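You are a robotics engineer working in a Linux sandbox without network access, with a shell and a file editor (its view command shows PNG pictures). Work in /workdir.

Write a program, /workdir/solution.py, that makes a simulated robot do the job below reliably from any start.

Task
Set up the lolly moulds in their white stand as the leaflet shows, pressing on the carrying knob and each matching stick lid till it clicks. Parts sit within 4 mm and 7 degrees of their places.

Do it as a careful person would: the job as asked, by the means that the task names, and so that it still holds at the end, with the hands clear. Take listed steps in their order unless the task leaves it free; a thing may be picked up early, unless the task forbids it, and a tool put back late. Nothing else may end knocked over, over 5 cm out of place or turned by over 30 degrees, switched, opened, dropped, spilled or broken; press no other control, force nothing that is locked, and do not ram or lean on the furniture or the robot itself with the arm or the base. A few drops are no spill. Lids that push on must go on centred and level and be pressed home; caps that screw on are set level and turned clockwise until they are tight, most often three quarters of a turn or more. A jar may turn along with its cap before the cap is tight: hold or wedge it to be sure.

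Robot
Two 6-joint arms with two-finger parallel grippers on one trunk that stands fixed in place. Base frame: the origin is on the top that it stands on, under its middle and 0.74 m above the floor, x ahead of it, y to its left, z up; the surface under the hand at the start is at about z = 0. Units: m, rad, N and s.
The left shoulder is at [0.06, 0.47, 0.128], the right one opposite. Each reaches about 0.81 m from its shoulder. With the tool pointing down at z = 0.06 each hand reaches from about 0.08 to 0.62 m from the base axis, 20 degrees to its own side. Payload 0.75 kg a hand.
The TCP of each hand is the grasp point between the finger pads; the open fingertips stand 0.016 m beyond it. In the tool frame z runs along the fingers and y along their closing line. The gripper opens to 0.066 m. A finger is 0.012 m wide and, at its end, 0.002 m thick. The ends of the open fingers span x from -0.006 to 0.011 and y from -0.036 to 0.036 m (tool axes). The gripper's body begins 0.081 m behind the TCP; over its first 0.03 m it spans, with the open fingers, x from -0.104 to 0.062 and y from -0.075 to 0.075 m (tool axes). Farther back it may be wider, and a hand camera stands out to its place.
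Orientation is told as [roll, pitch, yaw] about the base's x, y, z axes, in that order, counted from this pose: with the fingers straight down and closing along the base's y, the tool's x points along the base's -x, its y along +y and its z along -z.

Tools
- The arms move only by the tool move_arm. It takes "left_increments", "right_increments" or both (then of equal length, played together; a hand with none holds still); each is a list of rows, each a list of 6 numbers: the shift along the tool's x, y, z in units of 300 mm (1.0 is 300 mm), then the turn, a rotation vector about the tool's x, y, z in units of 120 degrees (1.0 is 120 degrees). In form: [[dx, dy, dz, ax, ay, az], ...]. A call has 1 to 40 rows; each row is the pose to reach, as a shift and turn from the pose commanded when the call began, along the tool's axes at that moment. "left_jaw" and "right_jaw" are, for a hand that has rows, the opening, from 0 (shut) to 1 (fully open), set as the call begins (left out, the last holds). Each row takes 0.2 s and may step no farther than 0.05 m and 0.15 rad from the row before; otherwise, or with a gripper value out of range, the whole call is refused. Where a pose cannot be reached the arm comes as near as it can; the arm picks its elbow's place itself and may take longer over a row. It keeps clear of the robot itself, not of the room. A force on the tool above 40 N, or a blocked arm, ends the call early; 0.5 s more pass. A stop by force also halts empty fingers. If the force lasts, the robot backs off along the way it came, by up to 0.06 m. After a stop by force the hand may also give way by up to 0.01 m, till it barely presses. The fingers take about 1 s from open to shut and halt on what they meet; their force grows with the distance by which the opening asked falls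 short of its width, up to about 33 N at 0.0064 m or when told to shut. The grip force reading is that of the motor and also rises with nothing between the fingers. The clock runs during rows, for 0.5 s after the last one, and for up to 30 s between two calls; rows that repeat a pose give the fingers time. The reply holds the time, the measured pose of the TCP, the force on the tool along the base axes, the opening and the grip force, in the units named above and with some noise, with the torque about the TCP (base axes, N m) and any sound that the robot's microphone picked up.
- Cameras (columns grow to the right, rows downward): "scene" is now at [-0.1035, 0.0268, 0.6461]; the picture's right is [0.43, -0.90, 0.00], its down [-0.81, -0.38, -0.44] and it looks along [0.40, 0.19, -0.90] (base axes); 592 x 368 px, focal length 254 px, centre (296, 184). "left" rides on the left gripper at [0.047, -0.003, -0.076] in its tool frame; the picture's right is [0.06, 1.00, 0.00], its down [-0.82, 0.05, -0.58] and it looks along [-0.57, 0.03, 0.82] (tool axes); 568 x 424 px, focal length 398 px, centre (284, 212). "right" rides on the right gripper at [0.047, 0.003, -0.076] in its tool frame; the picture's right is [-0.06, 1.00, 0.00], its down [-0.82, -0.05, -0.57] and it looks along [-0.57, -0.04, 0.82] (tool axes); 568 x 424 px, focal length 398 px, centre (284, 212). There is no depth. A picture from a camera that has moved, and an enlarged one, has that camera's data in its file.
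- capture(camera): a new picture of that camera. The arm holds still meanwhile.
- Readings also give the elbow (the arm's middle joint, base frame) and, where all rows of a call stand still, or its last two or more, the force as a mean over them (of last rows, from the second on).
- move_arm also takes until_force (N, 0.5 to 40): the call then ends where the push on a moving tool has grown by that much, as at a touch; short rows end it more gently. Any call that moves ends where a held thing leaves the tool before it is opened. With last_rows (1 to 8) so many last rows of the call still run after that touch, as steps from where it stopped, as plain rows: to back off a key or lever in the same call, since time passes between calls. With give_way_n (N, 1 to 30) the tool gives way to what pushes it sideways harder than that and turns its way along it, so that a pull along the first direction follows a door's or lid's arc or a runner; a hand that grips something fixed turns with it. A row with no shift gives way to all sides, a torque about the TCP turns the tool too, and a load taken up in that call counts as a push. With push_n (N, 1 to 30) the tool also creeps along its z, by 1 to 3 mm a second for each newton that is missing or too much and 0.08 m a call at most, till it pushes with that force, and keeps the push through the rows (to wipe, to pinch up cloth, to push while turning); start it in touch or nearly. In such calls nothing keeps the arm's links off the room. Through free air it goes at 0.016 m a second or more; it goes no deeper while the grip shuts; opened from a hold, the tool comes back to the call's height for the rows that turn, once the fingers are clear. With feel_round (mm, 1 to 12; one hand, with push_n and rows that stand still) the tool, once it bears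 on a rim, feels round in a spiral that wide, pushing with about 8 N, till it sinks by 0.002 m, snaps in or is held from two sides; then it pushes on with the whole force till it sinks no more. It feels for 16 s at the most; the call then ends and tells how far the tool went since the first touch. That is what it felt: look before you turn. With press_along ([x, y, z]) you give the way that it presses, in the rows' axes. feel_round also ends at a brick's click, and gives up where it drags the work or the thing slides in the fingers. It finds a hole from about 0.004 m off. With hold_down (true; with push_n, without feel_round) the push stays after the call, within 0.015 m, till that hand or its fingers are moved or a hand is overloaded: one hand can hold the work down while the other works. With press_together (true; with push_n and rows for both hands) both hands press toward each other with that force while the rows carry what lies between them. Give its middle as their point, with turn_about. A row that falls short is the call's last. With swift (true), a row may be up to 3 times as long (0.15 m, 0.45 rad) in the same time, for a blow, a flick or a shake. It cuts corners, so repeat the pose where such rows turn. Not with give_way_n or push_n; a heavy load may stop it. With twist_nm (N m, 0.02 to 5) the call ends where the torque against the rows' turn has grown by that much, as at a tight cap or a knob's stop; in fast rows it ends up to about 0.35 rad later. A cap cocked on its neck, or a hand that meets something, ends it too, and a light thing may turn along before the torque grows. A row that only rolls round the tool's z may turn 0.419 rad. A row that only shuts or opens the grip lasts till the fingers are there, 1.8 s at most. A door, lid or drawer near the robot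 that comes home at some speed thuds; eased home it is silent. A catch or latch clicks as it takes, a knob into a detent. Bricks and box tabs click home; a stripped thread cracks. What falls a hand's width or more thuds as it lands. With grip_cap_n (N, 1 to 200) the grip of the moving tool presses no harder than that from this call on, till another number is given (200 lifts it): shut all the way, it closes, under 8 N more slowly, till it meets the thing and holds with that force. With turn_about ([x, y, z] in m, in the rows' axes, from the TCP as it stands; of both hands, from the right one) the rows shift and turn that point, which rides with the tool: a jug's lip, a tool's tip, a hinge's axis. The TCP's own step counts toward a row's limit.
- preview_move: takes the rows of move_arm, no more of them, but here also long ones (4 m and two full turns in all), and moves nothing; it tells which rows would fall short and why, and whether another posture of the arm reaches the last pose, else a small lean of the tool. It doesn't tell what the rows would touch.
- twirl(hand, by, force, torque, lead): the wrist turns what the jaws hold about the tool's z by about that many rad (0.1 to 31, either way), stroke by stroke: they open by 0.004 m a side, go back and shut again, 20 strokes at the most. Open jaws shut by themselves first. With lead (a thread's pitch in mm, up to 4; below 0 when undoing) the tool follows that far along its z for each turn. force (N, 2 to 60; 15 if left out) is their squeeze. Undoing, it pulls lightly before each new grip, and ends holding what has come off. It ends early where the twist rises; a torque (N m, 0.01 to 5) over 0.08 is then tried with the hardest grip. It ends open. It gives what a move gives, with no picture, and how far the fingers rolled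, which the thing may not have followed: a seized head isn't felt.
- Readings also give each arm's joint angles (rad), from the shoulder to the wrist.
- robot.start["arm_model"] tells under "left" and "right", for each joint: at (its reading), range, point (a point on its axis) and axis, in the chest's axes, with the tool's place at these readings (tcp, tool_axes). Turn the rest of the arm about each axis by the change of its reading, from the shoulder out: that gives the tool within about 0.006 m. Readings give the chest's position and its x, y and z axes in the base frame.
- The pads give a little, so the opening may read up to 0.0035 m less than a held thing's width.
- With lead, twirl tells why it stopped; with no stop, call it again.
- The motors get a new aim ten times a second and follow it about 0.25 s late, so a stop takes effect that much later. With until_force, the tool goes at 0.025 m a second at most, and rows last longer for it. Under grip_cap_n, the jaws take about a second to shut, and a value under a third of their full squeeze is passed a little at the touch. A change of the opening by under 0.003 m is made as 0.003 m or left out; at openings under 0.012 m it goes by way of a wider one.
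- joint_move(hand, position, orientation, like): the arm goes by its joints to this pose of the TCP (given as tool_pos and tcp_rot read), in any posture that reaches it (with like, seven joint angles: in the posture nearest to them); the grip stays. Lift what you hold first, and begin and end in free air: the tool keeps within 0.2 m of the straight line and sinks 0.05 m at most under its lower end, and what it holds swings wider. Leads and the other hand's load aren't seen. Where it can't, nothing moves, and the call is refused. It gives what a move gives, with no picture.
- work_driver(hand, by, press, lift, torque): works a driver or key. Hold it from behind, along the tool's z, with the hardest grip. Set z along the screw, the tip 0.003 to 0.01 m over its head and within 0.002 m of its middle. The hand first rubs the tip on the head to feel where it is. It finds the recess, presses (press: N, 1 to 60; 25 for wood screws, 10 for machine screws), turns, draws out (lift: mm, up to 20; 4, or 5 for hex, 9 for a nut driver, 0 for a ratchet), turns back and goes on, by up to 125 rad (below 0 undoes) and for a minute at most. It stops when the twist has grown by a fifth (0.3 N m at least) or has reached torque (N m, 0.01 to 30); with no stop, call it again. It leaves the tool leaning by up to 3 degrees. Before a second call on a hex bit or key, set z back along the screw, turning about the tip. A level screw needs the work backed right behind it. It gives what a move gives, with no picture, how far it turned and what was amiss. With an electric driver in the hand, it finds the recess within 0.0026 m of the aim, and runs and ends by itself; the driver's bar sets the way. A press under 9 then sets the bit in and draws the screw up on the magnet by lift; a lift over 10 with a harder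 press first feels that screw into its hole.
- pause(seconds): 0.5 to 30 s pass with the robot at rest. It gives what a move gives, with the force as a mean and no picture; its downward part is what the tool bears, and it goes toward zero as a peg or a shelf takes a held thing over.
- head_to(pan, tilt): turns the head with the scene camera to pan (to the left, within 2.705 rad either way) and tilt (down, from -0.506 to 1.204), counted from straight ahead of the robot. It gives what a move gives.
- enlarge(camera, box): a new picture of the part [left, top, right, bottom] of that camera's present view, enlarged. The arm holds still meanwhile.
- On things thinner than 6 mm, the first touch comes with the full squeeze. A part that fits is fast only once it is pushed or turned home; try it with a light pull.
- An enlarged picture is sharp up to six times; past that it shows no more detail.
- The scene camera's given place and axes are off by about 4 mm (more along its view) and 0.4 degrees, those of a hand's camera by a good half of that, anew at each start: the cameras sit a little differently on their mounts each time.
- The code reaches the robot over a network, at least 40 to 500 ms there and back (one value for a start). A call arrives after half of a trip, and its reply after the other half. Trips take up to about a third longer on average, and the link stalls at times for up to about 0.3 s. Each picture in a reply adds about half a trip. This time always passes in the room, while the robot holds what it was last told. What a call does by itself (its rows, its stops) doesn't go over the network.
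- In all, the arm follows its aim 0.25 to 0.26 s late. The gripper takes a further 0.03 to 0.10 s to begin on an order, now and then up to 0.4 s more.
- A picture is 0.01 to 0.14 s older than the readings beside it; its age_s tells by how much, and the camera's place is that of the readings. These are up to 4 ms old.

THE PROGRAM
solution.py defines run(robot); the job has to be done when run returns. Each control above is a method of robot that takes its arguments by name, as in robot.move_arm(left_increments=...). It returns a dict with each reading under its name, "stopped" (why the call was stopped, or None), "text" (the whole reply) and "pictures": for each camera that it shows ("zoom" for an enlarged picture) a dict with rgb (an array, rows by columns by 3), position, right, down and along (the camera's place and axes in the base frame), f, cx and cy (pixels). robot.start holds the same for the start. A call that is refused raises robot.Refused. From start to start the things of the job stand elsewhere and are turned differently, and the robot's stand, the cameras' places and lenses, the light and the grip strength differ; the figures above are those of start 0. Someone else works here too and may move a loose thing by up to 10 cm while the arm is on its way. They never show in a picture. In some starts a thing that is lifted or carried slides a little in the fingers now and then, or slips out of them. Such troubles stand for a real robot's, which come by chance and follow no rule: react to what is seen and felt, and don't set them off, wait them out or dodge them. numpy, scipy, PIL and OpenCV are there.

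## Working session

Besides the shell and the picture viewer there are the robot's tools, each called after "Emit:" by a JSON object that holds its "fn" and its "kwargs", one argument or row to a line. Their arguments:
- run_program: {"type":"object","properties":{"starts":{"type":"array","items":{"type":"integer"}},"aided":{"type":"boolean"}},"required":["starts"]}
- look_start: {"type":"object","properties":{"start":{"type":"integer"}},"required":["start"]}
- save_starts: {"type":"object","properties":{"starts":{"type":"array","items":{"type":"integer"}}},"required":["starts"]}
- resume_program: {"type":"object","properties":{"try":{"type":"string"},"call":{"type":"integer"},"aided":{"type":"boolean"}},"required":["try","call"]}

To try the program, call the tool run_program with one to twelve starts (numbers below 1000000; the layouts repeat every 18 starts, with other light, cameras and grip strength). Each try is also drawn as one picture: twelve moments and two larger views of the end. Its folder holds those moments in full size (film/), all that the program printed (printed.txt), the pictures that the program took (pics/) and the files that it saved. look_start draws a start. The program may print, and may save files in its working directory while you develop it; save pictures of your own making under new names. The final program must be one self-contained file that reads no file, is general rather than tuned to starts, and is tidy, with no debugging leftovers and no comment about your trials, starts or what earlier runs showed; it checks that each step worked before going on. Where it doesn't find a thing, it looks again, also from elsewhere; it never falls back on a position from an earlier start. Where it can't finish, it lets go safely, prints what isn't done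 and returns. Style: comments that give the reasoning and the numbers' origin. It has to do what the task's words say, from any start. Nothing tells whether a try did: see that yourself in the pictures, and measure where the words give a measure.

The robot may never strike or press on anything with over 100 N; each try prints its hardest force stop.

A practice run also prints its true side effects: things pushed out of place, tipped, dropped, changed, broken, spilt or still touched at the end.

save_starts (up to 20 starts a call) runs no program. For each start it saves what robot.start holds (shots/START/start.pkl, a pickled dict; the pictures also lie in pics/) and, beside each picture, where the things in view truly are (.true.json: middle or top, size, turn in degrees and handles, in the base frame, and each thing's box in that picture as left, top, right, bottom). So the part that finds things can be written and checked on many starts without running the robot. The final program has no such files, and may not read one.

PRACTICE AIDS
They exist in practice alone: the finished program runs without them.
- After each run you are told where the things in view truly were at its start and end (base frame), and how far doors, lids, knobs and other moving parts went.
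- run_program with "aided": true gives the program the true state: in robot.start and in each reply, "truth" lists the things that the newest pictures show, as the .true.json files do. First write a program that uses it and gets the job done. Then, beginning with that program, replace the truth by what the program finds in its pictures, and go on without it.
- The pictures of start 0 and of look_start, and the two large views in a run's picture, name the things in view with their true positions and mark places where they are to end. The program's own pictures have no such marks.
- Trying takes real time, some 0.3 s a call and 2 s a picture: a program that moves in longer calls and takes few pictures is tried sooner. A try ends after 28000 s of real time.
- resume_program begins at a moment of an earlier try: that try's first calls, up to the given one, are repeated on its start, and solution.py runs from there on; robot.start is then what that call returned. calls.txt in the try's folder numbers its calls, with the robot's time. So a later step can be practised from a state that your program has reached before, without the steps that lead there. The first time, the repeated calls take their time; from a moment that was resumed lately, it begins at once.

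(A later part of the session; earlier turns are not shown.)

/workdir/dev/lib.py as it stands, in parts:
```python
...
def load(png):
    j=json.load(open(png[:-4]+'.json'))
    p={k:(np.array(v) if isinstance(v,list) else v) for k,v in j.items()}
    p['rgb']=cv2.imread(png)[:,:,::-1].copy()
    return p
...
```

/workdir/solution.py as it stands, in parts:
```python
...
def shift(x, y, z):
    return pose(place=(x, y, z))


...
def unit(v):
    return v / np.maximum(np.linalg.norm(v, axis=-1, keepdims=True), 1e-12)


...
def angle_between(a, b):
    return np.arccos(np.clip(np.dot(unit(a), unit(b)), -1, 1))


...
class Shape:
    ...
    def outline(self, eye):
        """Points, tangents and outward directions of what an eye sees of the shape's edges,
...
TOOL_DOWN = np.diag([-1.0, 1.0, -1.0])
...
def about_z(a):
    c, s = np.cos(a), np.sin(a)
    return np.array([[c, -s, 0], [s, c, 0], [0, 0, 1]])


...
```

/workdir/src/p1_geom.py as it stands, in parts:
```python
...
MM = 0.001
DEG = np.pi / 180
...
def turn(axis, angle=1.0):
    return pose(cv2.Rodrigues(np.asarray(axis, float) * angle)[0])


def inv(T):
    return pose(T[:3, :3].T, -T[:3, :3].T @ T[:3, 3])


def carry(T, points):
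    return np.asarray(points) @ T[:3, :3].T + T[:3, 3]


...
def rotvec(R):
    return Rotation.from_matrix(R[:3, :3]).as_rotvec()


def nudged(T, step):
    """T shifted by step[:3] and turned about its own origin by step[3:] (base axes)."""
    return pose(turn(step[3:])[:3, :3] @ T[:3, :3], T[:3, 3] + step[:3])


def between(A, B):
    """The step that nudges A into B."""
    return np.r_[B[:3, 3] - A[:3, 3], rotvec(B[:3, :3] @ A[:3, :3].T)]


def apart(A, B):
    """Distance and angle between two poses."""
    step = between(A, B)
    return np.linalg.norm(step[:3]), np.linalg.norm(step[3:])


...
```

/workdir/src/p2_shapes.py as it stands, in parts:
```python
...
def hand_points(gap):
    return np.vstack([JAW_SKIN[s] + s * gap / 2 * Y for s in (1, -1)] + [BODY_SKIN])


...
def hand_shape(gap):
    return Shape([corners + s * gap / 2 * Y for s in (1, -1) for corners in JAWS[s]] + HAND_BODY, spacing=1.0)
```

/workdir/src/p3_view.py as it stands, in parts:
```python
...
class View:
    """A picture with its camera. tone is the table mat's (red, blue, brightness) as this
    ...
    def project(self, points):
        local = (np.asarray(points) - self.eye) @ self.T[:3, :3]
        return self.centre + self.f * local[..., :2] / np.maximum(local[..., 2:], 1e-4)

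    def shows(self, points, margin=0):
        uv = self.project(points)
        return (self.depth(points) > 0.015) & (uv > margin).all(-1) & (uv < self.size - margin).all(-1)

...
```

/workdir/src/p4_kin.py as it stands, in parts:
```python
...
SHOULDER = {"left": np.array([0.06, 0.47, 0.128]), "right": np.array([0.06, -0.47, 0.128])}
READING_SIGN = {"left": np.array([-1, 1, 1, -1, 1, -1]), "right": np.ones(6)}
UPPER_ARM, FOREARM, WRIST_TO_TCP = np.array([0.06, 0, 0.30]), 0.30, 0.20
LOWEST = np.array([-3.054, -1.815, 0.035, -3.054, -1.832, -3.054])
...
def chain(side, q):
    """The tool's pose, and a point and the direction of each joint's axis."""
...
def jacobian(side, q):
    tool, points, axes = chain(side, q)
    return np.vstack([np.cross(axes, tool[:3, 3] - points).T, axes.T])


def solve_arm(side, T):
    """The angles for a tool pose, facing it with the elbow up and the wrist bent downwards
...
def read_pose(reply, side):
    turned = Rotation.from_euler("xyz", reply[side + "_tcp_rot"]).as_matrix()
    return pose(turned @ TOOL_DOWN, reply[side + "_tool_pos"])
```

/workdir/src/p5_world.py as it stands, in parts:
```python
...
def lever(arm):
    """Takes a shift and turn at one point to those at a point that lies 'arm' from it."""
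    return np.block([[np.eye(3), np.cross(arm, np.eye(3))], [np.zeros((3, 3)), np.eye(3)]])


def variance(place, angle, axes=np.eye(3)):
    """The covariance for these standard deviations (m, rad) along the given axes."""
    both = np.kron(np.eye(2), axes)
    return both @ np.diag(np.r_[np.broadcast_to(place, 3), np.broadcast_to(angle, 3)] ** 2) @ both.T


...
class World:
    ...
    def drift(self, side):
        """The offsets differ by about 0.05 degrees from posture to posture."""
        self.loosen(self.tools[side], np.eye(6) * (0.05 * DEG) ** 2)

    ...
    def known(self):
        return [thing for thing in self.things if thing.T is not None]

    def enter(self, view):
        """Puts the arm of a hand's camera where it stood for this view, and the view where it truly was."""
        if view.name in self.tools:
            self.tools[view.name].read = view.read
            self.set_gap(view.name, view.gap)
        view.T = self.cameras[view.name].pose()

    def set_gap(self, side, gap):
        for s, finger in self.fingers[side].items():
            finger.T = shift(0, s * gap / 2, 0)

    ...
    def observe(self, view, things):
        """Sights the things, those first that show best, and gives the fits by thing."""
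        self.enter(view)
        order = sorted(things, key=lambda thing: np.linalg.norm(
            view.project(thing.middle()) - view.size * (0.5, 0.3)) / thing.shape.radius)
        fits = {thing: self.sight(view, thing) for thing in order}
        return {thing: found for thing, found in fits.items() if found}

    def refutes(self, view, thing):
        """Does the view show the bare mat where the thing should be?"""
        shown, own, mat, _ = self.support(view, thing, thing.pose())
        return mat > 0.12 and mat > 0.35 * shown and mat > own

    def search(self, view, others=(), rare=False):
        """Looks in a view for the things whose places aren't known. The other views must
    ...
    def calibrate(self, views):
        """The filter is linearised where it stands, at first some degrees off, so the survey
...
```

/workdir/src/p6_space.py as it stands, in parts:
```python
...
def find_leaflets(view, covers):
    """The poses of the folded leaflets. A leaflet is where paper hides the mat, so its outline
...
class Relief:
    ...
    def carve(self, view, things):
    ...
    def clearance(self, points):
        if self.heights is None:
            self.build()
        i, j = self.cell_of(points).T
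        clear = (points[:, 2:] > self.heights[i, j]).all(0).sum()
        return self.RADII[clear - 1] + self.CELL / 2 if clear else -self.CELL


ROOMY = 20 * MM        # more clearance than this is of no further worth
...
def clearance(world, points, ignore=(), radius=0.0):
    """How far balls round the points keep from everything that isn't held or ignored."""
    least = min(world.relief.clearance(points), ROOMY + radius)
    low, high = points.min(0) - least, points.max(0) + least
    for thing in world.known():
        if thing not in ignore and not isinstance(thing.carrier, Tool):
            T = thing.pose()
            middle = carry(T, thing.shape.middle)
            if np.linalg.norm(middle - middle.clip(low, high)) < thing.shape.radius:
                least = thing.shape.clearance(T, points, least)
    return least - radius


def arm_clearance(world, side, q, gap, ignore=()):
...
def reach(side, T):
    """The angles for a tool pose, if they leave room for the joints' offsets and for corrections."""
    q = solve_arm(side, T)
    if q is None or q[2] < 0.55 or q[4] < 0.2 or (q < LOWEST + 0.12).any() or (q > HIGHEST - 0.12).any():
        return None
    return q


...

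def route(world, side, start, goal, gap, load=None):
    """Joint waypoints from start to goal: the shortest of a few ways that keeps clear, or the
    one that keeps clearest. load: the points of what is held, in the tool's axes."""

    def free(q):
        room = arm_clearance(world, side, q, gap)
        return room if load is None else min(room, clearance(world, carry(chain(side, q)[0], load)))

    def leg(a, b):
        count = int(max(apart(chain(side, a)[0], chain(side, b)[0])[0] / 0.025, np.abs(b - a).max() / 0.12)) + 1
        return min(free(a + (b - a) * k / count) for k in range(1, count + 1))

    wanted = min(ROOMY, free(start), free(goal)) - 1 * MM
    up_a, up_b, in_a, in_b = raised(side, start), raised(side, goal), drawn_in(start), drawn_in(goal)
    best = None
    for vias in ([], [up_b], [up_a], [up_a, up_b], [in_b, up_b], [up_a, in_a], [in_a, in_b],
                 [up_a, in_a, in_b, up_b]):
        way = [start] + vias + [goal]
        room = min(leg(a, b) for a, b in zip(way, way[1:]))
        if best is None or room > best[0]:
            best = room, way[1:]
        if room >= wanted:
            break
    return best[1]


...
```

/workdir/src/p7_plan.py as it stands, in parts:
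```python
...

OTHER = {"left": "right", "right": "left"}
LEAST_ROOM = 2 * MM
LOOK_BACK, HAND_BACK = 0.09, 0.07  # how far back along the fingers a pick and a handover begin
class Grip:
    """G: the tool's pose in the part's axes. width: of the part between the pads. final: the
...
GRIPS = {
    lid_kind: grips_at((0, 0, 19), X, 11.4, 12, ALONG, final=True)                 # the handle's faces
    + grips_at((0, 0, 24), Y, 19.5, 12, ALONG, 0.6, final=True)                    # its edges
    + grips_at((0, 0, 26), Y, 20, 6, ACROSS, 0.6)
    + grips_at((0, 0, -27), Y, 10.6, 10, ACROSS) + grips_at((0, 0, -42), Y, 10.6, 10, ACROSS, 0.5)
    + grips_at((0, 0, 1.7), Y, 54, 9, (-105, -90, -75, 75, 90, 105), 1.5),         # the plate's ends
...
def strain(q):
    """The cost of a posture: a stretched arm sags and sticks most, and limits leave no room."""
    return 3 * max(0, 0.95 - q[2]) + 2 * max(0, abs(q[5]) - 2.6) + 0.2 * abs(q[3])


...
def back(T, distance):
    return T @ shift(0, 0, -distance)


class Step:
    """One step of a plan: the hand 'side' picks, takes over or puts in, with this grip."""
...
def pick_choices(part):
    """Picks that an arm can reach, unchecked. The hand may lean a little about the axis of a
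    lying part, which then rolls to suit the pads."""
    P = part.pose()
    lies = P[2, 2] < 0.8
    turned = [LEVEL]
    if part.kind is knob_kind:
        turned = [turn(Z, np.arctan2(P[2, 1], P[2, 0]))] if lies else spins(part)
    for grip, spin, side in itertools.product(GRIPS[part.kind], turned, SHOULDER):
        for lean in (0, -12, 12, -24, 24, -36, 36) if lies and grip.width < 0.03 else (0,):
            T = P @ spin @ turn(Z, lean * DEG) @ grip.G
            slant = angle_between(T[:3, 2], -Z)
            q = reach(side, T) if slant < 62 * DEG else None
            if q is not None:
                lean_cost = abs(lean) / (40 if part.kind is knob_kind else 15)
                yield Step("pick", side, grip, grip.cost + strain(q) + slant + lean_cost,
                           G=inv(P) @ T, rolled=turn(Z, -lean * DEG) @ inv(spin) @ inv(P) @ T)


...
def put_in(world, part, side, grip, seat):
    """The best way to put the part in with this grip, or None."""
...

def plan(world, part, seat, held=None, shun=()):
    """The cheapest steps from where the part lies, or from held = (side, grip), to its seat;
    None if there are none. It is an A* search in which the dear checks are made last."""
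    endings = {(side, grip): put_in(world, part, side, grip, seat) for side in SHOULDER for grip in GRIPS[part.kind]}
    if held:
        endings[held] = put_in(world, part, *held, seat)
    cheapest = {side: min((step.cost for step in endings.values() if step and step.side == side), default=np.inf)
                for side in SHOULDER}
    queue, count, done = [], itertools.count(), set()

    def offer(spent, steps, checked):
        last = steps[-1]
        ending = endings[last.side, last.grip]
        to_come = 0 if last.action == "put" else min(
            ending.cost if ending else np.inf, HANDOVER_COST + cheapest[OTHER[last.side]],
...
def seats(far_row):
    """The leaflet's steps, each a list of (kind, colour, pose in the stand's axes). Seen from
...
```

```bash
cd /workdir; python3 - <<'E'
import pickle,numpy as np,glob
np.set_printoptions(precision=1,suppress=True,linewidth=170)
L=pickle.load(open('runs/007_start0/fr.pkl','rb'))
for r in L[:35:2]: print('%5.1f'%(r[0]*1000),(r[1:7]-r[0])*1000,r[7:])
for r in L[35::3]: print('%5.1f'%(r[0]*1000),(r[1:7]-r[0])*1000,r[7:])
np.set_printoptions(precision=3)
for s in range(0,18,2):
    st=pickle.load(open(f'shots/{s}/start.pkl','rb'))
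    print(s,st['left_tool_pos'],st['left_tcp_rot'],st['right_tool_pos'],st['right_tcp_rot'])
print([k for k in st])
E
```

```text
  4.0 [-6.3 -3.7 -6.6  5.1 -1.6 -9.3] [ 0.2 -0.8  2.5]
 12.0 [ -9.4  -3.9  -2.9   7.1  -4.2 -13.3] [-0.1 -0.5  2.4]
 20.0 [-7.2 -1.5 -3.9  4.1 -1.  -4.3] [-1.1 -0.1  0.6]
 28.0 [-7.7 -7.5 -0.4  4.8 -6.8 -7.6] [ 1.2 -0.6  2.5]
 22.0 [-1.3  2.7  4.5  9.9 -1.9 -0.2] [0.  0.2 0.3]
 16.0 [ 4.9  8.6  9.5  8.7 -0.6  5.5] [-0.1  0.9 -2.4]
 10.0 [-0.9 13.5 11.2 11.9  3.   2. ] [ 0.2  1.2 -3.5]
  4.0 [ 1.8 14.   9.3 10.3  2.6  0.3] [ 0.1  0.3 -2.9]
 -2.0 [ 4.3 11.  11.2  9.1 -0.2  3.6] [ 1.9 -0.3 -1.8]
 -8.0 [ 3.2 14.1  4.5 10.   5.4  3.1] [ 1.6  1.1 -1.6]
-14.0 [ 1.3 16.4  5.4 10.2  4.1  1.9] [-0.4  1.8 -4. ]
-11.0 [-2.4 11.8  1.   6.3 -2.8 -1.8] [ 4.4 -2.9  0.7]
 -8.0 [-4.8  7.6 -1.8  6.2  0.2 -4.5] [ 2.  -2.2  0.6]
 -5.0 [-8.1  5.9 -2.9  7.1  3.1 -8.2] [ 0.  -1.6  0.8]
 -2.0 [-6.2  2.3 -5.3  4.1  0.  -6.4] [ 0.9 -1.   2. ]
  6.0 [-4.2 -3.1 -1.6  4.  -3.2 -8.2] [ 1.5 -2.3  2.8]
 14.0 [-7.3 -4.5 -6.2  7.5 -0.4 -4.3] [ 0.3 -1.5  3. ]
 14.0 [-6.9 -3.7 -5.8  7.5  0.2 -3.9] [ 0.4 -1.8  2. ]
  4.0 [-4.5  5.2 -2.7 10.2  2.4  0.4] [ 0.1 -2.5  3. ]
 16.0 [-5.8  2.8 -5.6  9.4 -0.7 -1.4] [-0.6 -1.7  2.5]
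 28.0 [-5.1  8.2 -9.6  9.7  6.2 -2.4] [-0.2  0.2  2.1]
 19.0 [  3.8  20.5 -11.6  11.9  18.2   5.8] [-2.2  2.4 -1. ]
 10.0 [  2.6  28.9 -15.4  13.8  17.1   4.7] [ 0.  -0.7 -0.7]
  1.0 [ 3.6 37.7 -8.2 12.8 11.4  5.6] [ 4.7 -7.   0. ]
 -8.0 [-1.1 36.9  0.6 14.8 10.6  0.7] [ 2.3 -2.  -2.4]
-12.5 [-1.3 35.3 -3.9 14.3  6.1 -0.1] [ 5.8 -9.   1.1]
 -8.0 [-5.8 28.9 -9.3 11.8 11.4 -5. ] [ 0.2 -1.7 -1.2]
 -3.5 [-7.5 23.2 -8.3  8.9  5.7 -5.3] [ 4.8 -7.8  3.7]
  6.0 [ -6.4  14.9 -16.    9.   11.1  -4.5] [-1.5 -0.2  0.3]
 14.0 [ -5.9  12.5 -18.5   8.3   8.7  -2.5] [0.2 0.9 2. ]
0 [0.2963, 0.444, 0.3604] [0.0, 0.016, 0.0] [0.3951, -0.4697, 0.2024] [-0.002, 0.017, 0.007]
2 [0.2866, 0.3062, 0.3287] [0.01, 0.014, 0.0] [0.3946, -0.4702, 0.2023] [-0.002, 0.017, 0.007]
4 [0.2931, 0.3703, 0.3132] [0.007, 0.018, 0.0] [0.3944, -0.4697, 0.2018] [0.002, 0.021, -0.004]
6 [0.3429, 0.2391, 0.2308] [0.014, 0.012, -0.002] [0.3455, -0.0633, 0.2281] [-0.019, 0.014, 0.008]
8 [0.2878, 0.2063, 0.2823] [0.014, 0.014, -0.003] [0.2849, -0.0444, 0.2586] [-0.021, 0.012, 0.007]
10 [0.3927, 0.2853, 0.2297] [0.01, 0.019, -0.002] [0.3482, -0.0461, 0.2279] [-0.019, 0.016, 0.009]
12 [0.3703, 0.2705, 0.2606] [0.011, 0.016, -0.002] [0.345, -0.0695, 0.2283] [-0.018, 0.014, 0.011]
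14 [0.2975, 0.1919, 0.2921] [0.016, 0.012, -0.003] [0.3425, -0.0777, 0.2283] [-0.016, 0.014, 0.012]
16 [0.2882, 0.2067, 0.2925] [0.015, 0.012, -0.002] [0.3351, -0.1073, 0.229] [-0.018, 0.014, 0.009]
['stopped', 'text', 'time', 'left_tool_pos', 'left_tcp_rot', 'left_force', 'left_torque', 'left_finger_gap', 'left_grip_force', 'left_joint angles', 'left_elbow', 'right_tool_pos', 'right_tcp_rot', 'right_force', 'right_torque', 'right_finger_gap', 'right_grip_force', 'right_joint angles', 'right_elbow', 'chest position', 'chest axes', 'head pan, tilt', 'pictures', 'arm_model']
```

```bash
cd /workdir; cat > src/p8_arm.py <<'E'


# --------------------------------------------------------------------------------------
# Moving a soft arm. Goals are true joint angles; commands allow for offsets, sag and friction
# --------------------------------------------------------------------------------------

ROW_SHIFT, ROW_TURN, MOST_ROWS = 0.3, 120 * DEG, 40  # the units and the limit of move_arm
FAST, SLOW = 0.04, 0.008                             # m a row; a row takes 0.2 s

# A joint rests SAG per metre of the hand's leverage below its command, and trails a moving
# command by DRAG, plus DRAG_LOADED per metre of leverage (rad; fitted to logged moves).
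SAG = np.array([0, 30, 10, 10, 20, 0]) * 1e-3
DRAG = np.array([4, 1, 4, 2, 2, 5]) * 1e-3
DRAG_LOADED = np.array([0, 25, 5, 0, 0, 0]) * 1e-3


def leverage(side, q):
    tool, points, axes = chain(side, q)
    return -np.cross(axes, carry(tool, (0, 0, -0.11)) - points)[:, 2]


def trail(side, q, heading):
    """Reading less command, for joints that last moved in the directions 'heading'."""
    arm = leverage(side, q)
    return SAG * arm - heading * (DRAG + DRAG_LOADED * np.abs(arm))


def row(aim, T):
    step = inv(aim) @ T
    return [float(value) for value in np.r_[step[:3, 3] / ROW_SHIFT, rotvec(step) / ROW_TURN]]


class Setback(Exception):
    """A step didn't work as meant; the job looks again and tries anew."""


class Arm:
    def __init__(self, robot, world, side, arms):
        self.robot, self.world, self.side, self.arms = robot, world, side, arms
        self.tool = world.tools[side]
        self.heading, self.excess = np.zeros(6), np.zeros(6)
        self.note(robot.start)
        self.guess_aim()

    def note(self, reply):
        self.tool.read = solve_arm(self.side, read_pose(reply, self.side))
        self.gap = reply[self.side + "_finger_gap"]
        self.world.set_gap(self.side, self.gap)

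    def guess_aim(self):
        """The robot doesn't tell its command, so it is reckoned from where the free arm rests."""
        self.excess[:] = 0
        self.aim = chain(self.side, self.tool.read - trail(self.side, self.tool.read, self.heading))[0]

    @property
    def q(self):
        return self.tool.read + self.tool.offset

    def pose(self):
        return self.tool.pose()

    def send(self, poses, jaw=None, **options):
        """One call of move_arm, through commanded poses."""
        options[self.side + "_increments"] = [row(self.aim, T) for T in poses]
        if jaw is not None:
            options[self.side + "_jaw"] = float(np.clip(jaw / FULL_GAP, 0, 1))
        reply = self.robot.move_arm(**options)
        for arm in self.arms.values():
            arm.note(reply)
        self.aim = read_pose(reply, self.side) if reply["stopped"] else poses[-1]
        return reply

    def command_for(self, q):
        read = q - self.tool.offset
        return read - trail(self.side, read, self.heading) - self.excess

    def follow(self, goals, pace=FAST, free=True, **options):
        """Moves through true joint angles. free: nothing will be touched, so what the arm
        ends short of its goal can be put down to its joints."""
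        begin, commands = self.q, [solve_arm(self.side, self.aim)]
        for here, goal in zip([begin] + goals, goals):
            # Friction is taken up before a leg, so that all joints set off together.
            self.heading = np.where(np.abs(goal - here) > 0.0015, np.sign(goal - here), self.heading)
            commands += [self.command_for(here), self.command_for(goal)]
        fine = [chain(self.side, a + (b - a) * k / count)[0] for a, b in zip(commands, commands[1:])
                for count in [int(np.abs(b - a).max() / 0.01) + 1] for k in range(1, count + 1)]
        poses = [self.aim]
        for T, after in zip(fine, fine[1:]):
            distance, angle = apart(poses[-1], after)
            if distance > pace or angle > 3.3 * pace:
                poses.append(T)
        poses = poses[1:] + [fine[-1]] * 2  # the last row lets the arm come to rest
        for first in range(0, len(poses), MOST_ROWS):
            reply = self.send(poses[first:first + MOST_ROWS], **options)
            if reply["stopped"]:
                raise Setback(f"the {self.side} arm was stopped: {reply['stopped']}")
        if free:
            self.excess += np.where(np.abs(self.q - begin) > 0.002, 1, 0.5) * (self.q - goals[-1])
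        if np.abs(self.q - begin).max() > 0.3:
            self.world.drift(self.side)
        return reply

    def travel(self, goal, gap=None):
        """Goes to true joint angles through free air."""
        way = route(self.world, self.side, self.q, goal, self.gap if gap is None else max(gap, self.gap))
        self.follow(way, jaw=gap)

    def slide(self, *poses, pace=2 * SLOW, **options):
        """Moves the tool in straight lines through true poses."""
        goals, here = [], self.pose()
        for T in poses:
            move = between(here, T)
            count = int(max(np.linalg.norm(move[:3]) / 0.02, np.linalg.norm(move[3:]) / 0.08)) + 1
            goals += [solve_arm(self.side, nudged(here, move * k / count)) for k in range(1, count + 1)]
            here = T
        if any(q is None for q in goals):
            raise Setback(f"the {self.side} arm can't reach")
        return self.follow(goals, pace, **options)

    def settle(self, T, point=(0, 0, 0), axis=None, within=0.8 * MM):
        """Brings a point (tool axes) onto the line along 'axis' through its place at pose T.
        The big joints slip in jumps of 2 mm, so the last of the error is left to the wrist."""
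        axis = T[:3, 2] if axis is None else axis
        across = np.eye(3) - np.outer(axis, axis)
        for _ in range(6):
            now = self.pose()
            miss, twist = carry(T, point) - carry(now, point), between(now, T)[3:]
            if np.linalg.norm(miss) > 3.5 * MM or np.linalg.norm(twist) > 2 * DEG:
                self.slide(T, pace=SLOW)
            elif np.linalg.norm(across @ miss) > within:
                J = (lever(now[:3, :3] @ point) @ jacobian(self.side, self.q))[:, 3:]
                # A degree of tilt counts as much as half a millimetre.
                step = np.linalg.lstsq(np.vstack([across @ J[:3], 0.03 * J[3:]]),
                                       np.r_[across @ miss, 0.03 * twist], rcond=None)[0]
                self.follow([self.q + np.r_[0, 0, 0, step]], SLOW)
            else:
                break

    def jaws(self, gap, **options):
        return self.send([self.aim] * 2, jaw=gap, **options)
E
python3 - <<'E'
import re
p='/workdir/src/p6_space.py'; s=open(p).read()
s=s.replace('''    """How far balls round the points keep from everything that isn't held or ignored."""''','''    """How far balls round the points keep from everything that isn't ignored."""''')
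s=s.replace("if thing not in ignore and not isinstance(thing.carrier, Tool):","if thing not in ignore:")
old=s[s.index("def route("):s.index("    def leg(a, b):")]
new='''def route(world, side, start, goal, gap):
    """Joint waypoints from start to goal: the shortest of a few ways that keeps the arm and
    what it holds clear, or else the one that keeps clearest."""
    held = [thing for thing in world.known() if thing.carrier is world.tools[side]]
    load = np.vstack([carry(thing.T, thing.kind.skin) for thing in held] + [np.zeros((1, 3))])
    other = world.tools[OTHER[side]].pose()

    def free(q):
        T = chain(side, q)[0]
        return min(arm_clearance(world, side, q, gap, held), clearance(world, carry(T, load), held),
                   hand_shape(FULL_GAP).clearance(other, carry(T, np.vstack([load, hand_points(FULL_GAP)])), ROOMY))

'''
s=s.replace(old,new)
open(p,'w').write(s)
p='/workdir/src/p7_plan.py'; s=open(p).read()
s=s.replace('OTHER = {"left": "right", "right": "left"}\n','')
s=s.replace('''                yield Step("pick", side, grip, grip.cost + strain(q) + slant + lean_cost,
                           G=inv(P) @ T, rolled=turn(Z, -lean * DEG) @ inv(spin) @ inv(P) @ T)''','''                yield Step("pick", side, grip, grip.cost + strain(q) + slant + lean_cost, G=inv(P) @ T)''')
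old=s[s.index("def plan("):s.index("    cheapest = {side")]
new='''def endings_for(world, part, seat):
    return {(side, grip): put_in(world, part, side, grip, seat) for side in SHOULDER for grip in GRIPS[part.kind]}


def plan(world, part, seat, endings, held=None, shun=()):
    """The cheapest steps from where the part lies, or from held = (side, grip), to its seat;
    None if there are none. It is an A* search in which the dear checks are made last."""
    if held:
        endings = {**endings, held: put_in(world, part, *held, seat)}
'''
s=s.replace(old,new)
open(p,'w').write(s)
p='/workdir/src/p4_kin.py'; s=open(p).read()
s=s.replace('READING_SIGN = {"left": np.array([-1, 1, 1, -1, 1, -1]), "right": np.ones(6)}\n','OTHER = {"left": "right", "right": "left"}\n')
open(p,'w').write(s)
E
grep -n READING_SIGN -r src dev | head
```

```text
dev/armerr2.py:15:            q=o['q']*READING_SIGN[side]
dev/armerr2.py:18:            pq=np.delete(D['log'][o['i']-1]['r'][side+'_joint angles'],2)*READING_SIGN[side]
```

```bash
cd /workdir; cat > src/p9_job.py <<'E'


# --------------------------------------------------------------------------------------
# The job
# --------------------------------------------------------------------------------------

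# Tool places (x, y to the arm's own side, z, yaw) for the survey: higher than anything on the
# top, and turned different ways so that the joints' offsets can be told apart.
SURVEY = ((0.30, 0.32, 0.28, 0.0), (0.36, 0.11, 0.28, 1.0), (0.20, 0.15, 0.27, -1.2))
PARKED = (0.29, 0.47, 0.33, 0.0)
SQUEEZE = {mould_kind: 15, lid_kind: 200, knob_kind: 200}  # N; the moulds have thin walls


def aloft(side, x, y, z, yaw):
    sign = 1 if side == "left" else -1
    outward = np.arctan2(sign * y - SHOULDER[side][1], x - SHOULDER[side][0])
    return solve_arm(side, pose(about_z(outward + sign * yaw) @ TOOL_DOWN, (x, sign * y, z)))


class Stuck(Exception):
    """The job can't be finished."""


class Job:
    def __init__(self, robot):
        self.robot, self.world, self.arms, self.tones = robot, World(robot.start), {}, {}
        for side in SHOULDER:
            self.arms[side] = Arm(robot, self.world, side, self.arms)

    # ---- looking ----

    def view_of(self, name, picture):
        view = View(picture, *self.tones.get(name, ()))
        view.name, view.live, self.tones[name] = name, True, (view.tone,)
        if name in self.arms:
            view.read = solve_arm(name, view.T @ inv(self.world.mounts[name]))
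            view.gap = self.arms[name].gap
        return view

    def hand_view(self, side):
        return self.view_of(side, self.robot.capture(camera=side)["pictures"][side])

    def enlarged(self, box):
        return self.robot.enlarge(camera="scene", box=[int(edge) for edge in box])["pictures"]["zoom"]

    def panorama(self):
        """The head's whole view, pieced together from its enlarged quarters."""
        h, w = np.array(self.robot.start["pictures"]["scene"]["rgb"].shape[:2]) // 2
        tiles = [[self.enlarged((left, top, left + w, top + h)) for left in (0, w)] for top in (0, h)]
        rgb = np.vstack([np.hstack([tile["rgb"] for tile in tiles_]) for tiles_ in tiles])
        return self.view_of("scene", {**tiles[0][0], "rgb": rgb})

    def close_up(self, point):
        """The head's view of a point, enlarged five times."""
        plain = self.robot.start["pictures"]["scene"]
        size = np.array(plain["rgb"].shape[1::-1])
        local = carry(inv(self.world.cameras["scene"].pose()), point)
        middle = (plain["cx"], plain["cy"]) + plain["f"] * local[:2] / local[2]
        corner = np.clip(middle - size / 10, 0, size - size // 5).astype(int)
        return self.view_of("scene", self.enlarged(np.r_[corner, corner + size // 5]))

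    def look(self, view):
        """Measures all known things in the view, and forgets the loose ones that have gone."""
        world = self.world
        fits = world.observe(view, world.known())
        for thing in world.known():
            if thing not in fits and thing.carrier is None and world.refutes(view, thing):
                world.put(thing, None)
        return fits

    def park(self, *sides):
        for side in sides or self.arms:
            goal = aloft(side, *PARKED)
            if np.abs(self.arms[side].q - goal).max() > 0.15:
                self.arms[side].travel(goal)

    def survey(self):
        world = self.world
        for side, arm in self.arms.items():
            # Nothing is known yet, so the hands first rise over everything.
            outward = unit((arm.pose()[:3, 3] - SHOULDER[side])[:2])
            x, y = SHOULDER[side][:2] + 0.3 * outward
            arm.follow([aloft(side, x, abs(y), 0.3, 0), aloft(side, *PARKED)])
        self.robot.head_to(pan=0.12, tilt=1.0)
        views = [self.panorama()]
        world.cameras["scene"].T = views[0].T
        for side, arm in self.arms.items():
            for place in SURVEY:
                arm.follow([aloft(side, *place)])
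                views.append(self.hand_view(side))
            arm.follow([aloft(side, *PARKED)])
        reads = {side: arm.tool.read for side, arm in self.arms.items()}
        for view in views:
            view.live = False
        world.search(views[0])
        world.calibrate(views)
        for view in views[1:]:
            world.search(view, views)
        world.enter(views[0])
        world.relief.leaflets = find_leaflets(views[0], world.known())
        for view in views:
            world.enter(view)
            world.relief.carve(view, world.known())
        for side, arm in self.arms.items():
            arm.tool.read = reads[side]

    # ---- handling ----

    def close_on(self, arm, part, grip, G):
        """Shuts the fingers, which stand at G in the part's axes, and books the part as held."""
        P = part.pose() @ G @ inv(grip.G)
        arm.jaws(0, grip_cap_n=SQUEEZE[part.kind])
        if not -5 * MM < arm.gap - grip.width < 3 * MM:
            raise Setback(f"the fingers shut to {arm.gap / MM:.0f} mm on the {part}")
        # The pads centre the part and turn its faces square to them.
        held = inv(arm.pose()) @ P @ grip.G
        held = pose(turn(np.cross(held[:3, 1], Y))[:3, :3] @ held[:3, :3], held[:3, 3] * (1, 0, 1)) @ inv(grip.G)
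        L = lever(held[:3, 3])
        doubt = variance((1.5 * MM, 0.3 * MM, 1.5 * MM), (1 * DEG, 2.5 * DEG, 1.5 * DEG))
        self.world.put(part, arm.pose() @ held, arm.tool, L @ doubt @ L.T)

    def close_in(self, arm, part, G, gap):
        """Brings the open fingers round the part, looking again on the way."""
        arm.slide(back(part.pose() @ G, 0.035), jaw=gap)
        if part not in self.look(self.hand_view(arm.side)) and part.T is None:
            raise Setback(f"the {part} has gone")
        arm.settle(back(part.pose() @ G, 0.028), within=1.2 * MM)
        arm.slide(part.pose() @ G, pace=SLOW)
        arm.settle(part.pose() @ G, within=1.5 * MM)

    def pick(self, part, step):
        arm, planned = self.arms[step.side], part.pose()
        arm.travel(reach(arm.side, back(planned @ step.G, LOOK_BACK)), FULL_GAP)
        if part not in self.look(self.hand_view(arm.side)):
            raise Setback(f"the {part} isn't where it was")
        self.close_in(arm, part, step.G, step.gap)
        self.close_on(arm, part, step.grip, step.G)
        moved = arm.pose() @ inv(planned @ step.G)
        arm.slide(*[moved @ T for T in step.out])
        self.look(self.hand_view(arm.side))

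    def take_over(self, part, step):
        taker, giver = self.arms[step.side], self.arms[OTHER[step.side]]
        self.park(taker.side)
        giver.travel(reach(giver.side, step.place @ inv(part.T)))
        taker.travel(solve_arm(taker.side, back(part.pose() @ step.turned.G, HAND_BACK)), FULL_GAP)
        self.look(self.hand_view(giver.side))
        if part not in self.look(self.hand_view(taker.side)):
            raise Setback(f"the {part} doesn't show in the {giver.side} hand")
        self.close_in(taker, part, step.turned.G, step.grip.gap())
        gap = giver.gap + 24 * MM
        self.close_on(taker, part, step.grip, step.turned.G)
        giver.jaws(gap)
        giver.slide(back(giver.pose(), HAND_BACK))
        for side in self.arms:
            self.look(self.hand_view(side))
        self.park(giver.side)

    def put(self, part, step, seat):
        arm, stand = self.arms[step.side], self.world.stand

        def above(height):
            return stand.pose() @ seat @ shift(0, 0, height) @ step.spin @ inv(part.T)

        def tip():
            return carry(part.T, (0, 0, 0))

        hover = HOVER[part.kind]
        arm.travel(solve_arm(arm.side, above(hover)))
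        self.look(self.hand_view(arm.side))
        self.look(self.close_up(part.middle()))
        entry = {knob_kind: STUD_Z - DECK_Z, mould_kind: DECK_Z - FLOOR_Z, lid_kind: 7 * MM}[part.kind]
        arm.settle(above(hover), tip(), Z, within=2 * MM)
        arm.slide(above(entry + 6 * MM), pace=SLOW)
        self.look(self.hand_view(arm.side))
        self.look(self.close_up(part.middle()))
        arm.settle(above(entry + 5 * MM), tip(), Z)
        arm.slide(above(step.short), pace=SLOW / 2, free=False)
        if part.kind is not mould_kind:
            down = arm.aim[:3, :3].T @ -Z
            arm.send([arm.aim] * 10, push_n=20, feel_round=4, press_along=list(down))
            self.look(self.close_up(part.middle()))
            arm.aim = read_pose(arm.jaws(None), arm.side)
        self.world.put(part, stand.pose() @ seat @ step.spin, stand, variance(1 * MM, 1 * DEG))
        arm.jaws(step.grip.gap(14 * MM))
        arm.slide(back(arm.pose(), 0.06), free=False)
        self.look(self.hand_view(arm.side))

    def bring(self, kind, colour, seat):
        world = self.world
        loose = [thing for thing in world.known() if (thing.kind, thing.colour, thing.carrier) == (kind, colour, None)]
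        endings = endings_for(world, loose[0], world.stand.pose() @ seat)
        plans = [(plan(world, part, world.stand.pose() @ seat, endings), part) for part in loose]
        plans = [(sum(step.cost for step in steps), steps[0], part) for steps, part in plans if steps]
        if not plans:
            raise Stuck(f"no way to take a {colour} {kind.name}")
        _, step, part = min(plans, key=lambda entry: entry[0])
        self.park(OTHER[step.side])
        self.pick(part, step)
        while True:
            held = step.side, Grip(inv(part.T), step.grip.width, 0, step.grip.final)
            steps = plan(world, part, world.stand.pose() @ seat, endings, held)
            if not steps:
                raise Stuck(f"no way to put the {part} in")
            step = steps[1]
            if step.action == "put":
                return self.put(part, step, seat)
            self.take_over(part, step)

    def work(self):
        self.survey()
        S = self.world.stand.pose()
        far_row = 1 if S[:3, 1] @ (S[:3, 3] - SHOULDER["left"]) > 0 else -1
        for group in seats(far_row):
            group.sort(key=lambda entry: -np.linalg.norm((S @ entry[2])[:3, 3] - SHOULDER["left"]))
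            for kind, colour, seat in group:
                self.bring(kind, colour, seat)
        self.park()


def run(robot):
    try:
        Job(robot).work()
    except (Stuck, Setback) as why:
        print("Not done:", why)
E
cat > dev/hooks.py <<'E'


# ======== development hooks (not part of the final program) ========
import pickle, time, traceback
np.set_printoptions(precision=1, suppress=True, linewidth=200)
_log = open('log.txt', 'w', buffering=1); _moves = []; _t0 = time.time(); _st = {'calls': 0}
def log(*a): print('[%d %.0fs]' % (_st['calls'], time.time() - _t0), *a, file=_log)
def desc(st):
    g = st.grip; G = g.G; p = carry(G, [0.002, 0, 0.006]) * 1000
    return f"{st.action[0:2]}{st.side[0].upper()}(z{p[2]:.0f} w{g.width*1000:.0f} a{angle_between(G[:3,2],-Z)/DEG:.0f} c{st.cost:.1f}" + (f" out{len(st.out)}" if st.action == 'pick' and len(st.out) > 1 else '') + (f" s{st.short*1000:.0f}" if st.action == 'put' and st.short else '') + ')'
class _Robot:
    def __init__(s, r): s.r = r; s.start = r.start; s.Refused = r.Refused; s.truth = None
    def __getattr__(s, n):
        f = getattr(s.r, n)
        def g(**k):
            rep = f(**k); _st['calls'] += 1
            if rep.get('truth'): _st['truth'] = rep['truth']
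            special = {a: b for a, b in k.items() if 'increments' not in a and a not in ('camera', 'box')}
            if n == 'move_arm':
                extra = [l for l in rep['text'].split('\n') if l.split(':')[0] not in rep and l.strip()]
                if rep['stopped'] or extra or 'push_n' in k:
                    side = 'left' if 'left_increments' in k else 'right'
                    log('   reply', special, rep['stopped'], extra, 'F', np.array(rep[side + '_force']), {a: b for a, b in rep.items() if a not in s.start})
            return rep
        return g
def _wrap(cls, name, before=None, after=None):
    f = getattr(cls, name)
    def g(self, *a, **k):
        c = before(self, *a, **k) if before else None
        r = f(self, *a, **k)
        if after: after(self, r, c, *a, **k)
        return r
    setattr(cls, name, g)
def _after_follow(arm, r, q0, goals, pace=FAST, free=True, **k):
    e = between(chain(arm.side, goals[-1])[0], arm.pose())
    cmd = solve_arm(arm.side, arm.aim)
    _moves.append(dict(side=arm.side, read=arm.tool.read.copy(), cmd=cmd, moved=arm.q - q0, asked=goals[-1] - q0, heading=arm.heading.copy(), free=free, gap=arm.gap, epoch=getattr(arm, 'epoch', 0), err=arm.q - goals[-1], force=r[arm.side + '_force']))
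    if VERBOSE: log('     mv', arm.side[0], 'len %.0f' % (1000 * apart(chain(arm.side, q0)[0], chain(arm.side, goals[-1])[0])[0]), 'err', e[:3] * 1000, '%.1fdeg' % (np.linalg.norm(e[3:]) / DEG), 'F', np.array(r[arm.side + '_force']))
_wrap(Arm, 'follow', lambda arm, *a, **k: arm.q.copy(), _after_follow)
def _epoch(arm, *a): arm.epoch = getattr(arm, 'epoch', 0) + 1
_wrap(Arm, 'guess_aim', None, _epoch)
_wrap(Arm, 'jaws', None, lambda arm, r, c, gap, **k: log('     jaws', arm.side[0], gap, '-> %.1f' % (arm.gap * 1000), r[arm.side + '_grip_force']))
def _draw(v, world, fits):
    im = v.rgb.clip(0, 255).astype(np.uint8)
    for t in world.known():
        P, _, _, s = t.shape.outline(carry(inv(t.pose()), v.eye)); W = carry(t.pose(), P); ok = v.shows(W, 2)
        for u, w in v.project(W[ok]).astype(int): im[w, u - 1:u + 1] = (0, 255, 0) if t in fits else (255, 0, 0)
    cv2.imwrite('o%03d_%s.jpg' % (_st['calls'], v.name), im[:, :, ::-1])
def _after_look(job, fits, before, view, *a, **k):
    out = []
    for t, T in before.items():
        if t.T is None: out.append(f'{t} LOST'); continue
        d = between(T, t.T)
        if isinstance(t.carrier, Tool) or t is _st.get('part') or (t in fits and not fits[t].stayed):
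            out.append(f"{t}: " + (f"{fits[t].share:.2f} {'' if fits[t].stayed else 'MOVED'} {d[:3]*1000}{d[3:]/DEG}" if t in fits else 'unseen'))
    log('   look', view.name, len(fits), 'S' if job.world.stand in fits else '', '; '.join(out)); _draw(view, job.world, fits)
_wrap(Job, 'look', lambda job, *a, **k: {t: t.T.copy() for t in job.world.known()}, _after_look)
def _step(job, part, step, *a): _st['part'] = part; log(str(part), desc(step))
for _n in ('pick', 'take_over', 'put'): _wrap(Job, _n, _step)
_wrap(Job, 'survey', None, lambda job, r, c: log('survey: missing', [str(t) for t in job.world.things if t.T is None], *[job.world.tools[s].offset / DEG for s in SHOULDER]))
_init = Setback.__init__
def _sb(self, *a): _init(self, *a); log('SETBACK', *a)
Setback.__init__ = _sb
VERBOSE = True
_run = run
def run(robot):
    try: _run(_Robot(robot))
    except Exception: traceback.print_exc(limit=-3); log(traceback.format_exc())
    finally: pickle.dump(_moves, open('moves.pkl', 'wb')); log('end')
E
cat > dev/build.sh <<'E'
#!/bin/bash
cd /workdir; if [ "$1" = final ]; then cat src/p*.py > solution.py; else cat src/p*.py dev/hooks.py $@ > solution.py; fi; python3 -c "import ast;ast.parse(open('solution.py').read())"
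E
chmod +x dev/build.sh; dev/build.sh; time python3 -c "import solution"; rm -f log.txt
```

```text
real	0m3.148s
user	0m2.116s
sys	0m0.190s
```

Emit:
{"fn": "run_program", "kwargs": {
  "starts": [1,3]
}}

```text
start 1: the program ran to its end; ended at 467 s after 187 calls; force stops 0; side effects: none; picture: runs/008_start1/film.png
truly, at the start (base frame, m): lolly stand middle [0.233, -0.045, 0.032], turned 91.0 degrees; pink lolly mould middle [0.227, 0.086, 0.043], turned -73.0 degrees; yellow lolly mould middle [0.102, -0.037, 0.043], turned 3.0 degrees; teal lolly mould middle [0.309, 0.101, 0.043], turned 170.0 degrees; teal lolly mould middle [0.021, 0.22, 0.043], turned -143.0 degrees; yellow lolly mould middle [0.394, 0.095, 0.043], turned 100.0 degrees; pink lolly mould middle [0.181, 0.224, 0.043], turned -81.0 degrees; pink stick lid middle [0.377, -0.321, 0.017], turned -113.0 degrees; yellow stick lid middle [0.301, -0.394, 0.017], turned 36.0 degrees; teal stick lid middle [0.134, -0.263, 0.017], turned 10.0 degrees; teal stick lid middle [0.106, -0.111, 0.017], turned -127.0 degrees; yellow stick lid middle [0.22, -0.305, 0.017], turned 23.0 degrees; pink stick lid middle [0.383, -0.125, 0.017], turned 166.0 degrees; carrying knob middle [0.084, -0.188, 0.014], turned 41.0 degrees; drying holder middle [0.289, -0.199, 0.035], turned -87.0 degrees; guide post middle [0.359, -0.463, 0.099], turned -87.0 degrees
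truly, at the end (base frame, m): lolly stand middle [0.233, -0.045, 0.032], turned 91.0 degrees; pink lolly mould middle [0.278, -0.095, 0.049], turned 91.0 degrees; yellow lolly mould middle [0.273, -0.043, 0.085], turned 90.0 degrees; teal lolly mould middle [0.276, 0.007, 0.049], turned -89.0 degrees; teal lolly mould middle [0.192, -0.095, 0.049], turned 91.0 degrees; yellow lolly mould middle [0.19, -0.045, 0.049], turned -89.0 degrees; pink lolly mould middle [0.181, 0.224, 0.043], turned -81.0 degrees; pink stick lid middle [0.377, -0.321, 0.017], turned -113.0 degrees; yellow stick lid middle [0.301, -0.394, 0.017], turned 36.0 degrees; teal stick lid middle [0.134, -0.263, 0.017], turned 10.0 degrees; teal stick lid middle [0.106, -0.111, 0.017], turned -127.0 degrees; yellow stick lid middle [0.22, -0.305, 0.017], turned 23.0 degrees; pink stick lid middle [0.383, -0.125, 0.017], turned 166.0 degrees; carrying knob middle [0.229, -0.042, 0.103], turned 12.0 degrees; guide post middle [0.359, -0.463, 0.099], turned -87.0 degrees; guide post middle [0.363, -0.527, 0.099], turned -87.0 degrees
Not done: the left arm was stopped: stopped in row 17 (left hand): the arm was blocked (upper arm on something outside); the commanded pose is now the measured one

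start 3: the program ran to its end; ended at 347 s after 151 calls; force stops 0; side effects: lolly mould3 is still touched; picture: runs/008_start3/film.png
truly, at the start (base frame, m): lolly stand middle [0.284, -0.014, 0.032], turned -82.0 degrees; pink lolly mould middle [0.246, 0.22, 0.043], turned 75.0 degrees; yellow lolly mould middle [0.411, 0.056, 0.043], turned 5.0 degrees; teal lolly mould middle [0.127, -0.009, 0.043], turned 36.0 degrees; teal lolly mould middle [0.307, 0.408, 0.043], turned 57.0 degrees; yellow lolly mould middle [0.426, 0.213, 0.043], turned 45.0 degrees; pink lolly mould middle [0.06, 0.277, 0.043], turned 164.0 degrees; pink stick lid middle [0.112, -0.072, 0.017], turned 88.0 degrees; yellow stick lid middle [0.164, -0.153, 0.017], turned -104.0 degrees; teal stick lid middle [0.262, -0.143, 0.017], turned 145.0 degrees; teal stick lid middle [0.279, -0.284, 0.017], turned -79.0 degrees; yellow stick lid middle [0.375, -0.291, 0.017], turned -36.0 degrees; pink stick lid middle [0.103, -0.173, 0.017], turned -61.0 degrees; carrying knob middle [0.144, -0.268, 0.014], turned -158.0 degrees; drying holder middle [0.315, -0.201, 0.035], turned -82.0 degrees; lolly set leaflet middle [0.579, 0.034, 0.133], turned -89.0 degrees
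truly, at the end (base frame, m): lolly stand middle [0.284, -0.014, 0.032], turned -82.0 degrees; pink lolly mould middle [0.333, -0.057, 0.049], turned 98.0 degrees; yellow lolly mould middle [0.411, 0.056, 0.043], turned 5.0 degrees; teal lolly mould middle [0.321, 0.041, 0.049], turned -82.0 degrees; teal lolly mould middle [0.214, 0.336, 0.331], turned 11.0 degrees; yellow lolly mould middle [0.326, -0.007, 0.049], turned 98.0 degrees; pink lolly mould middle [0.06, 0.277, 0.043], turned 164.0 degrees; pink stick lid middle [0.112, -0.072, 0.017], turned 88.0 degrees; yellow stick lid middle [0.164, -0.153, 0.017], turned -104.0 degrees; teal stick lid middle [0.262, -0.143, 0.017], turned 145.0 degrees; teal stick lid middle [0.279, -0.284, 0.017], turned -79.0 degrees; yellow stick lid middle [0.375, -0.291, 0.017], turned -36.0 degrees; pink stick lid middle [0.103, -0.173, 0.017], turned -61.0 degrees; carrying knob middle [0.284, -0.014, 0.103], turned 96.0 degrees; guide post middle [0.363, -0.502, 0.099], turned -90.0 degrees; guide post middle [0.363, -0.438, 0.099], turned -90.0 degrees
Not done: the left arm was stopped: stopped in row 15 (left hand): the arm was blocked (upper arm on something outside); the commanded pose is now the measured one
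```

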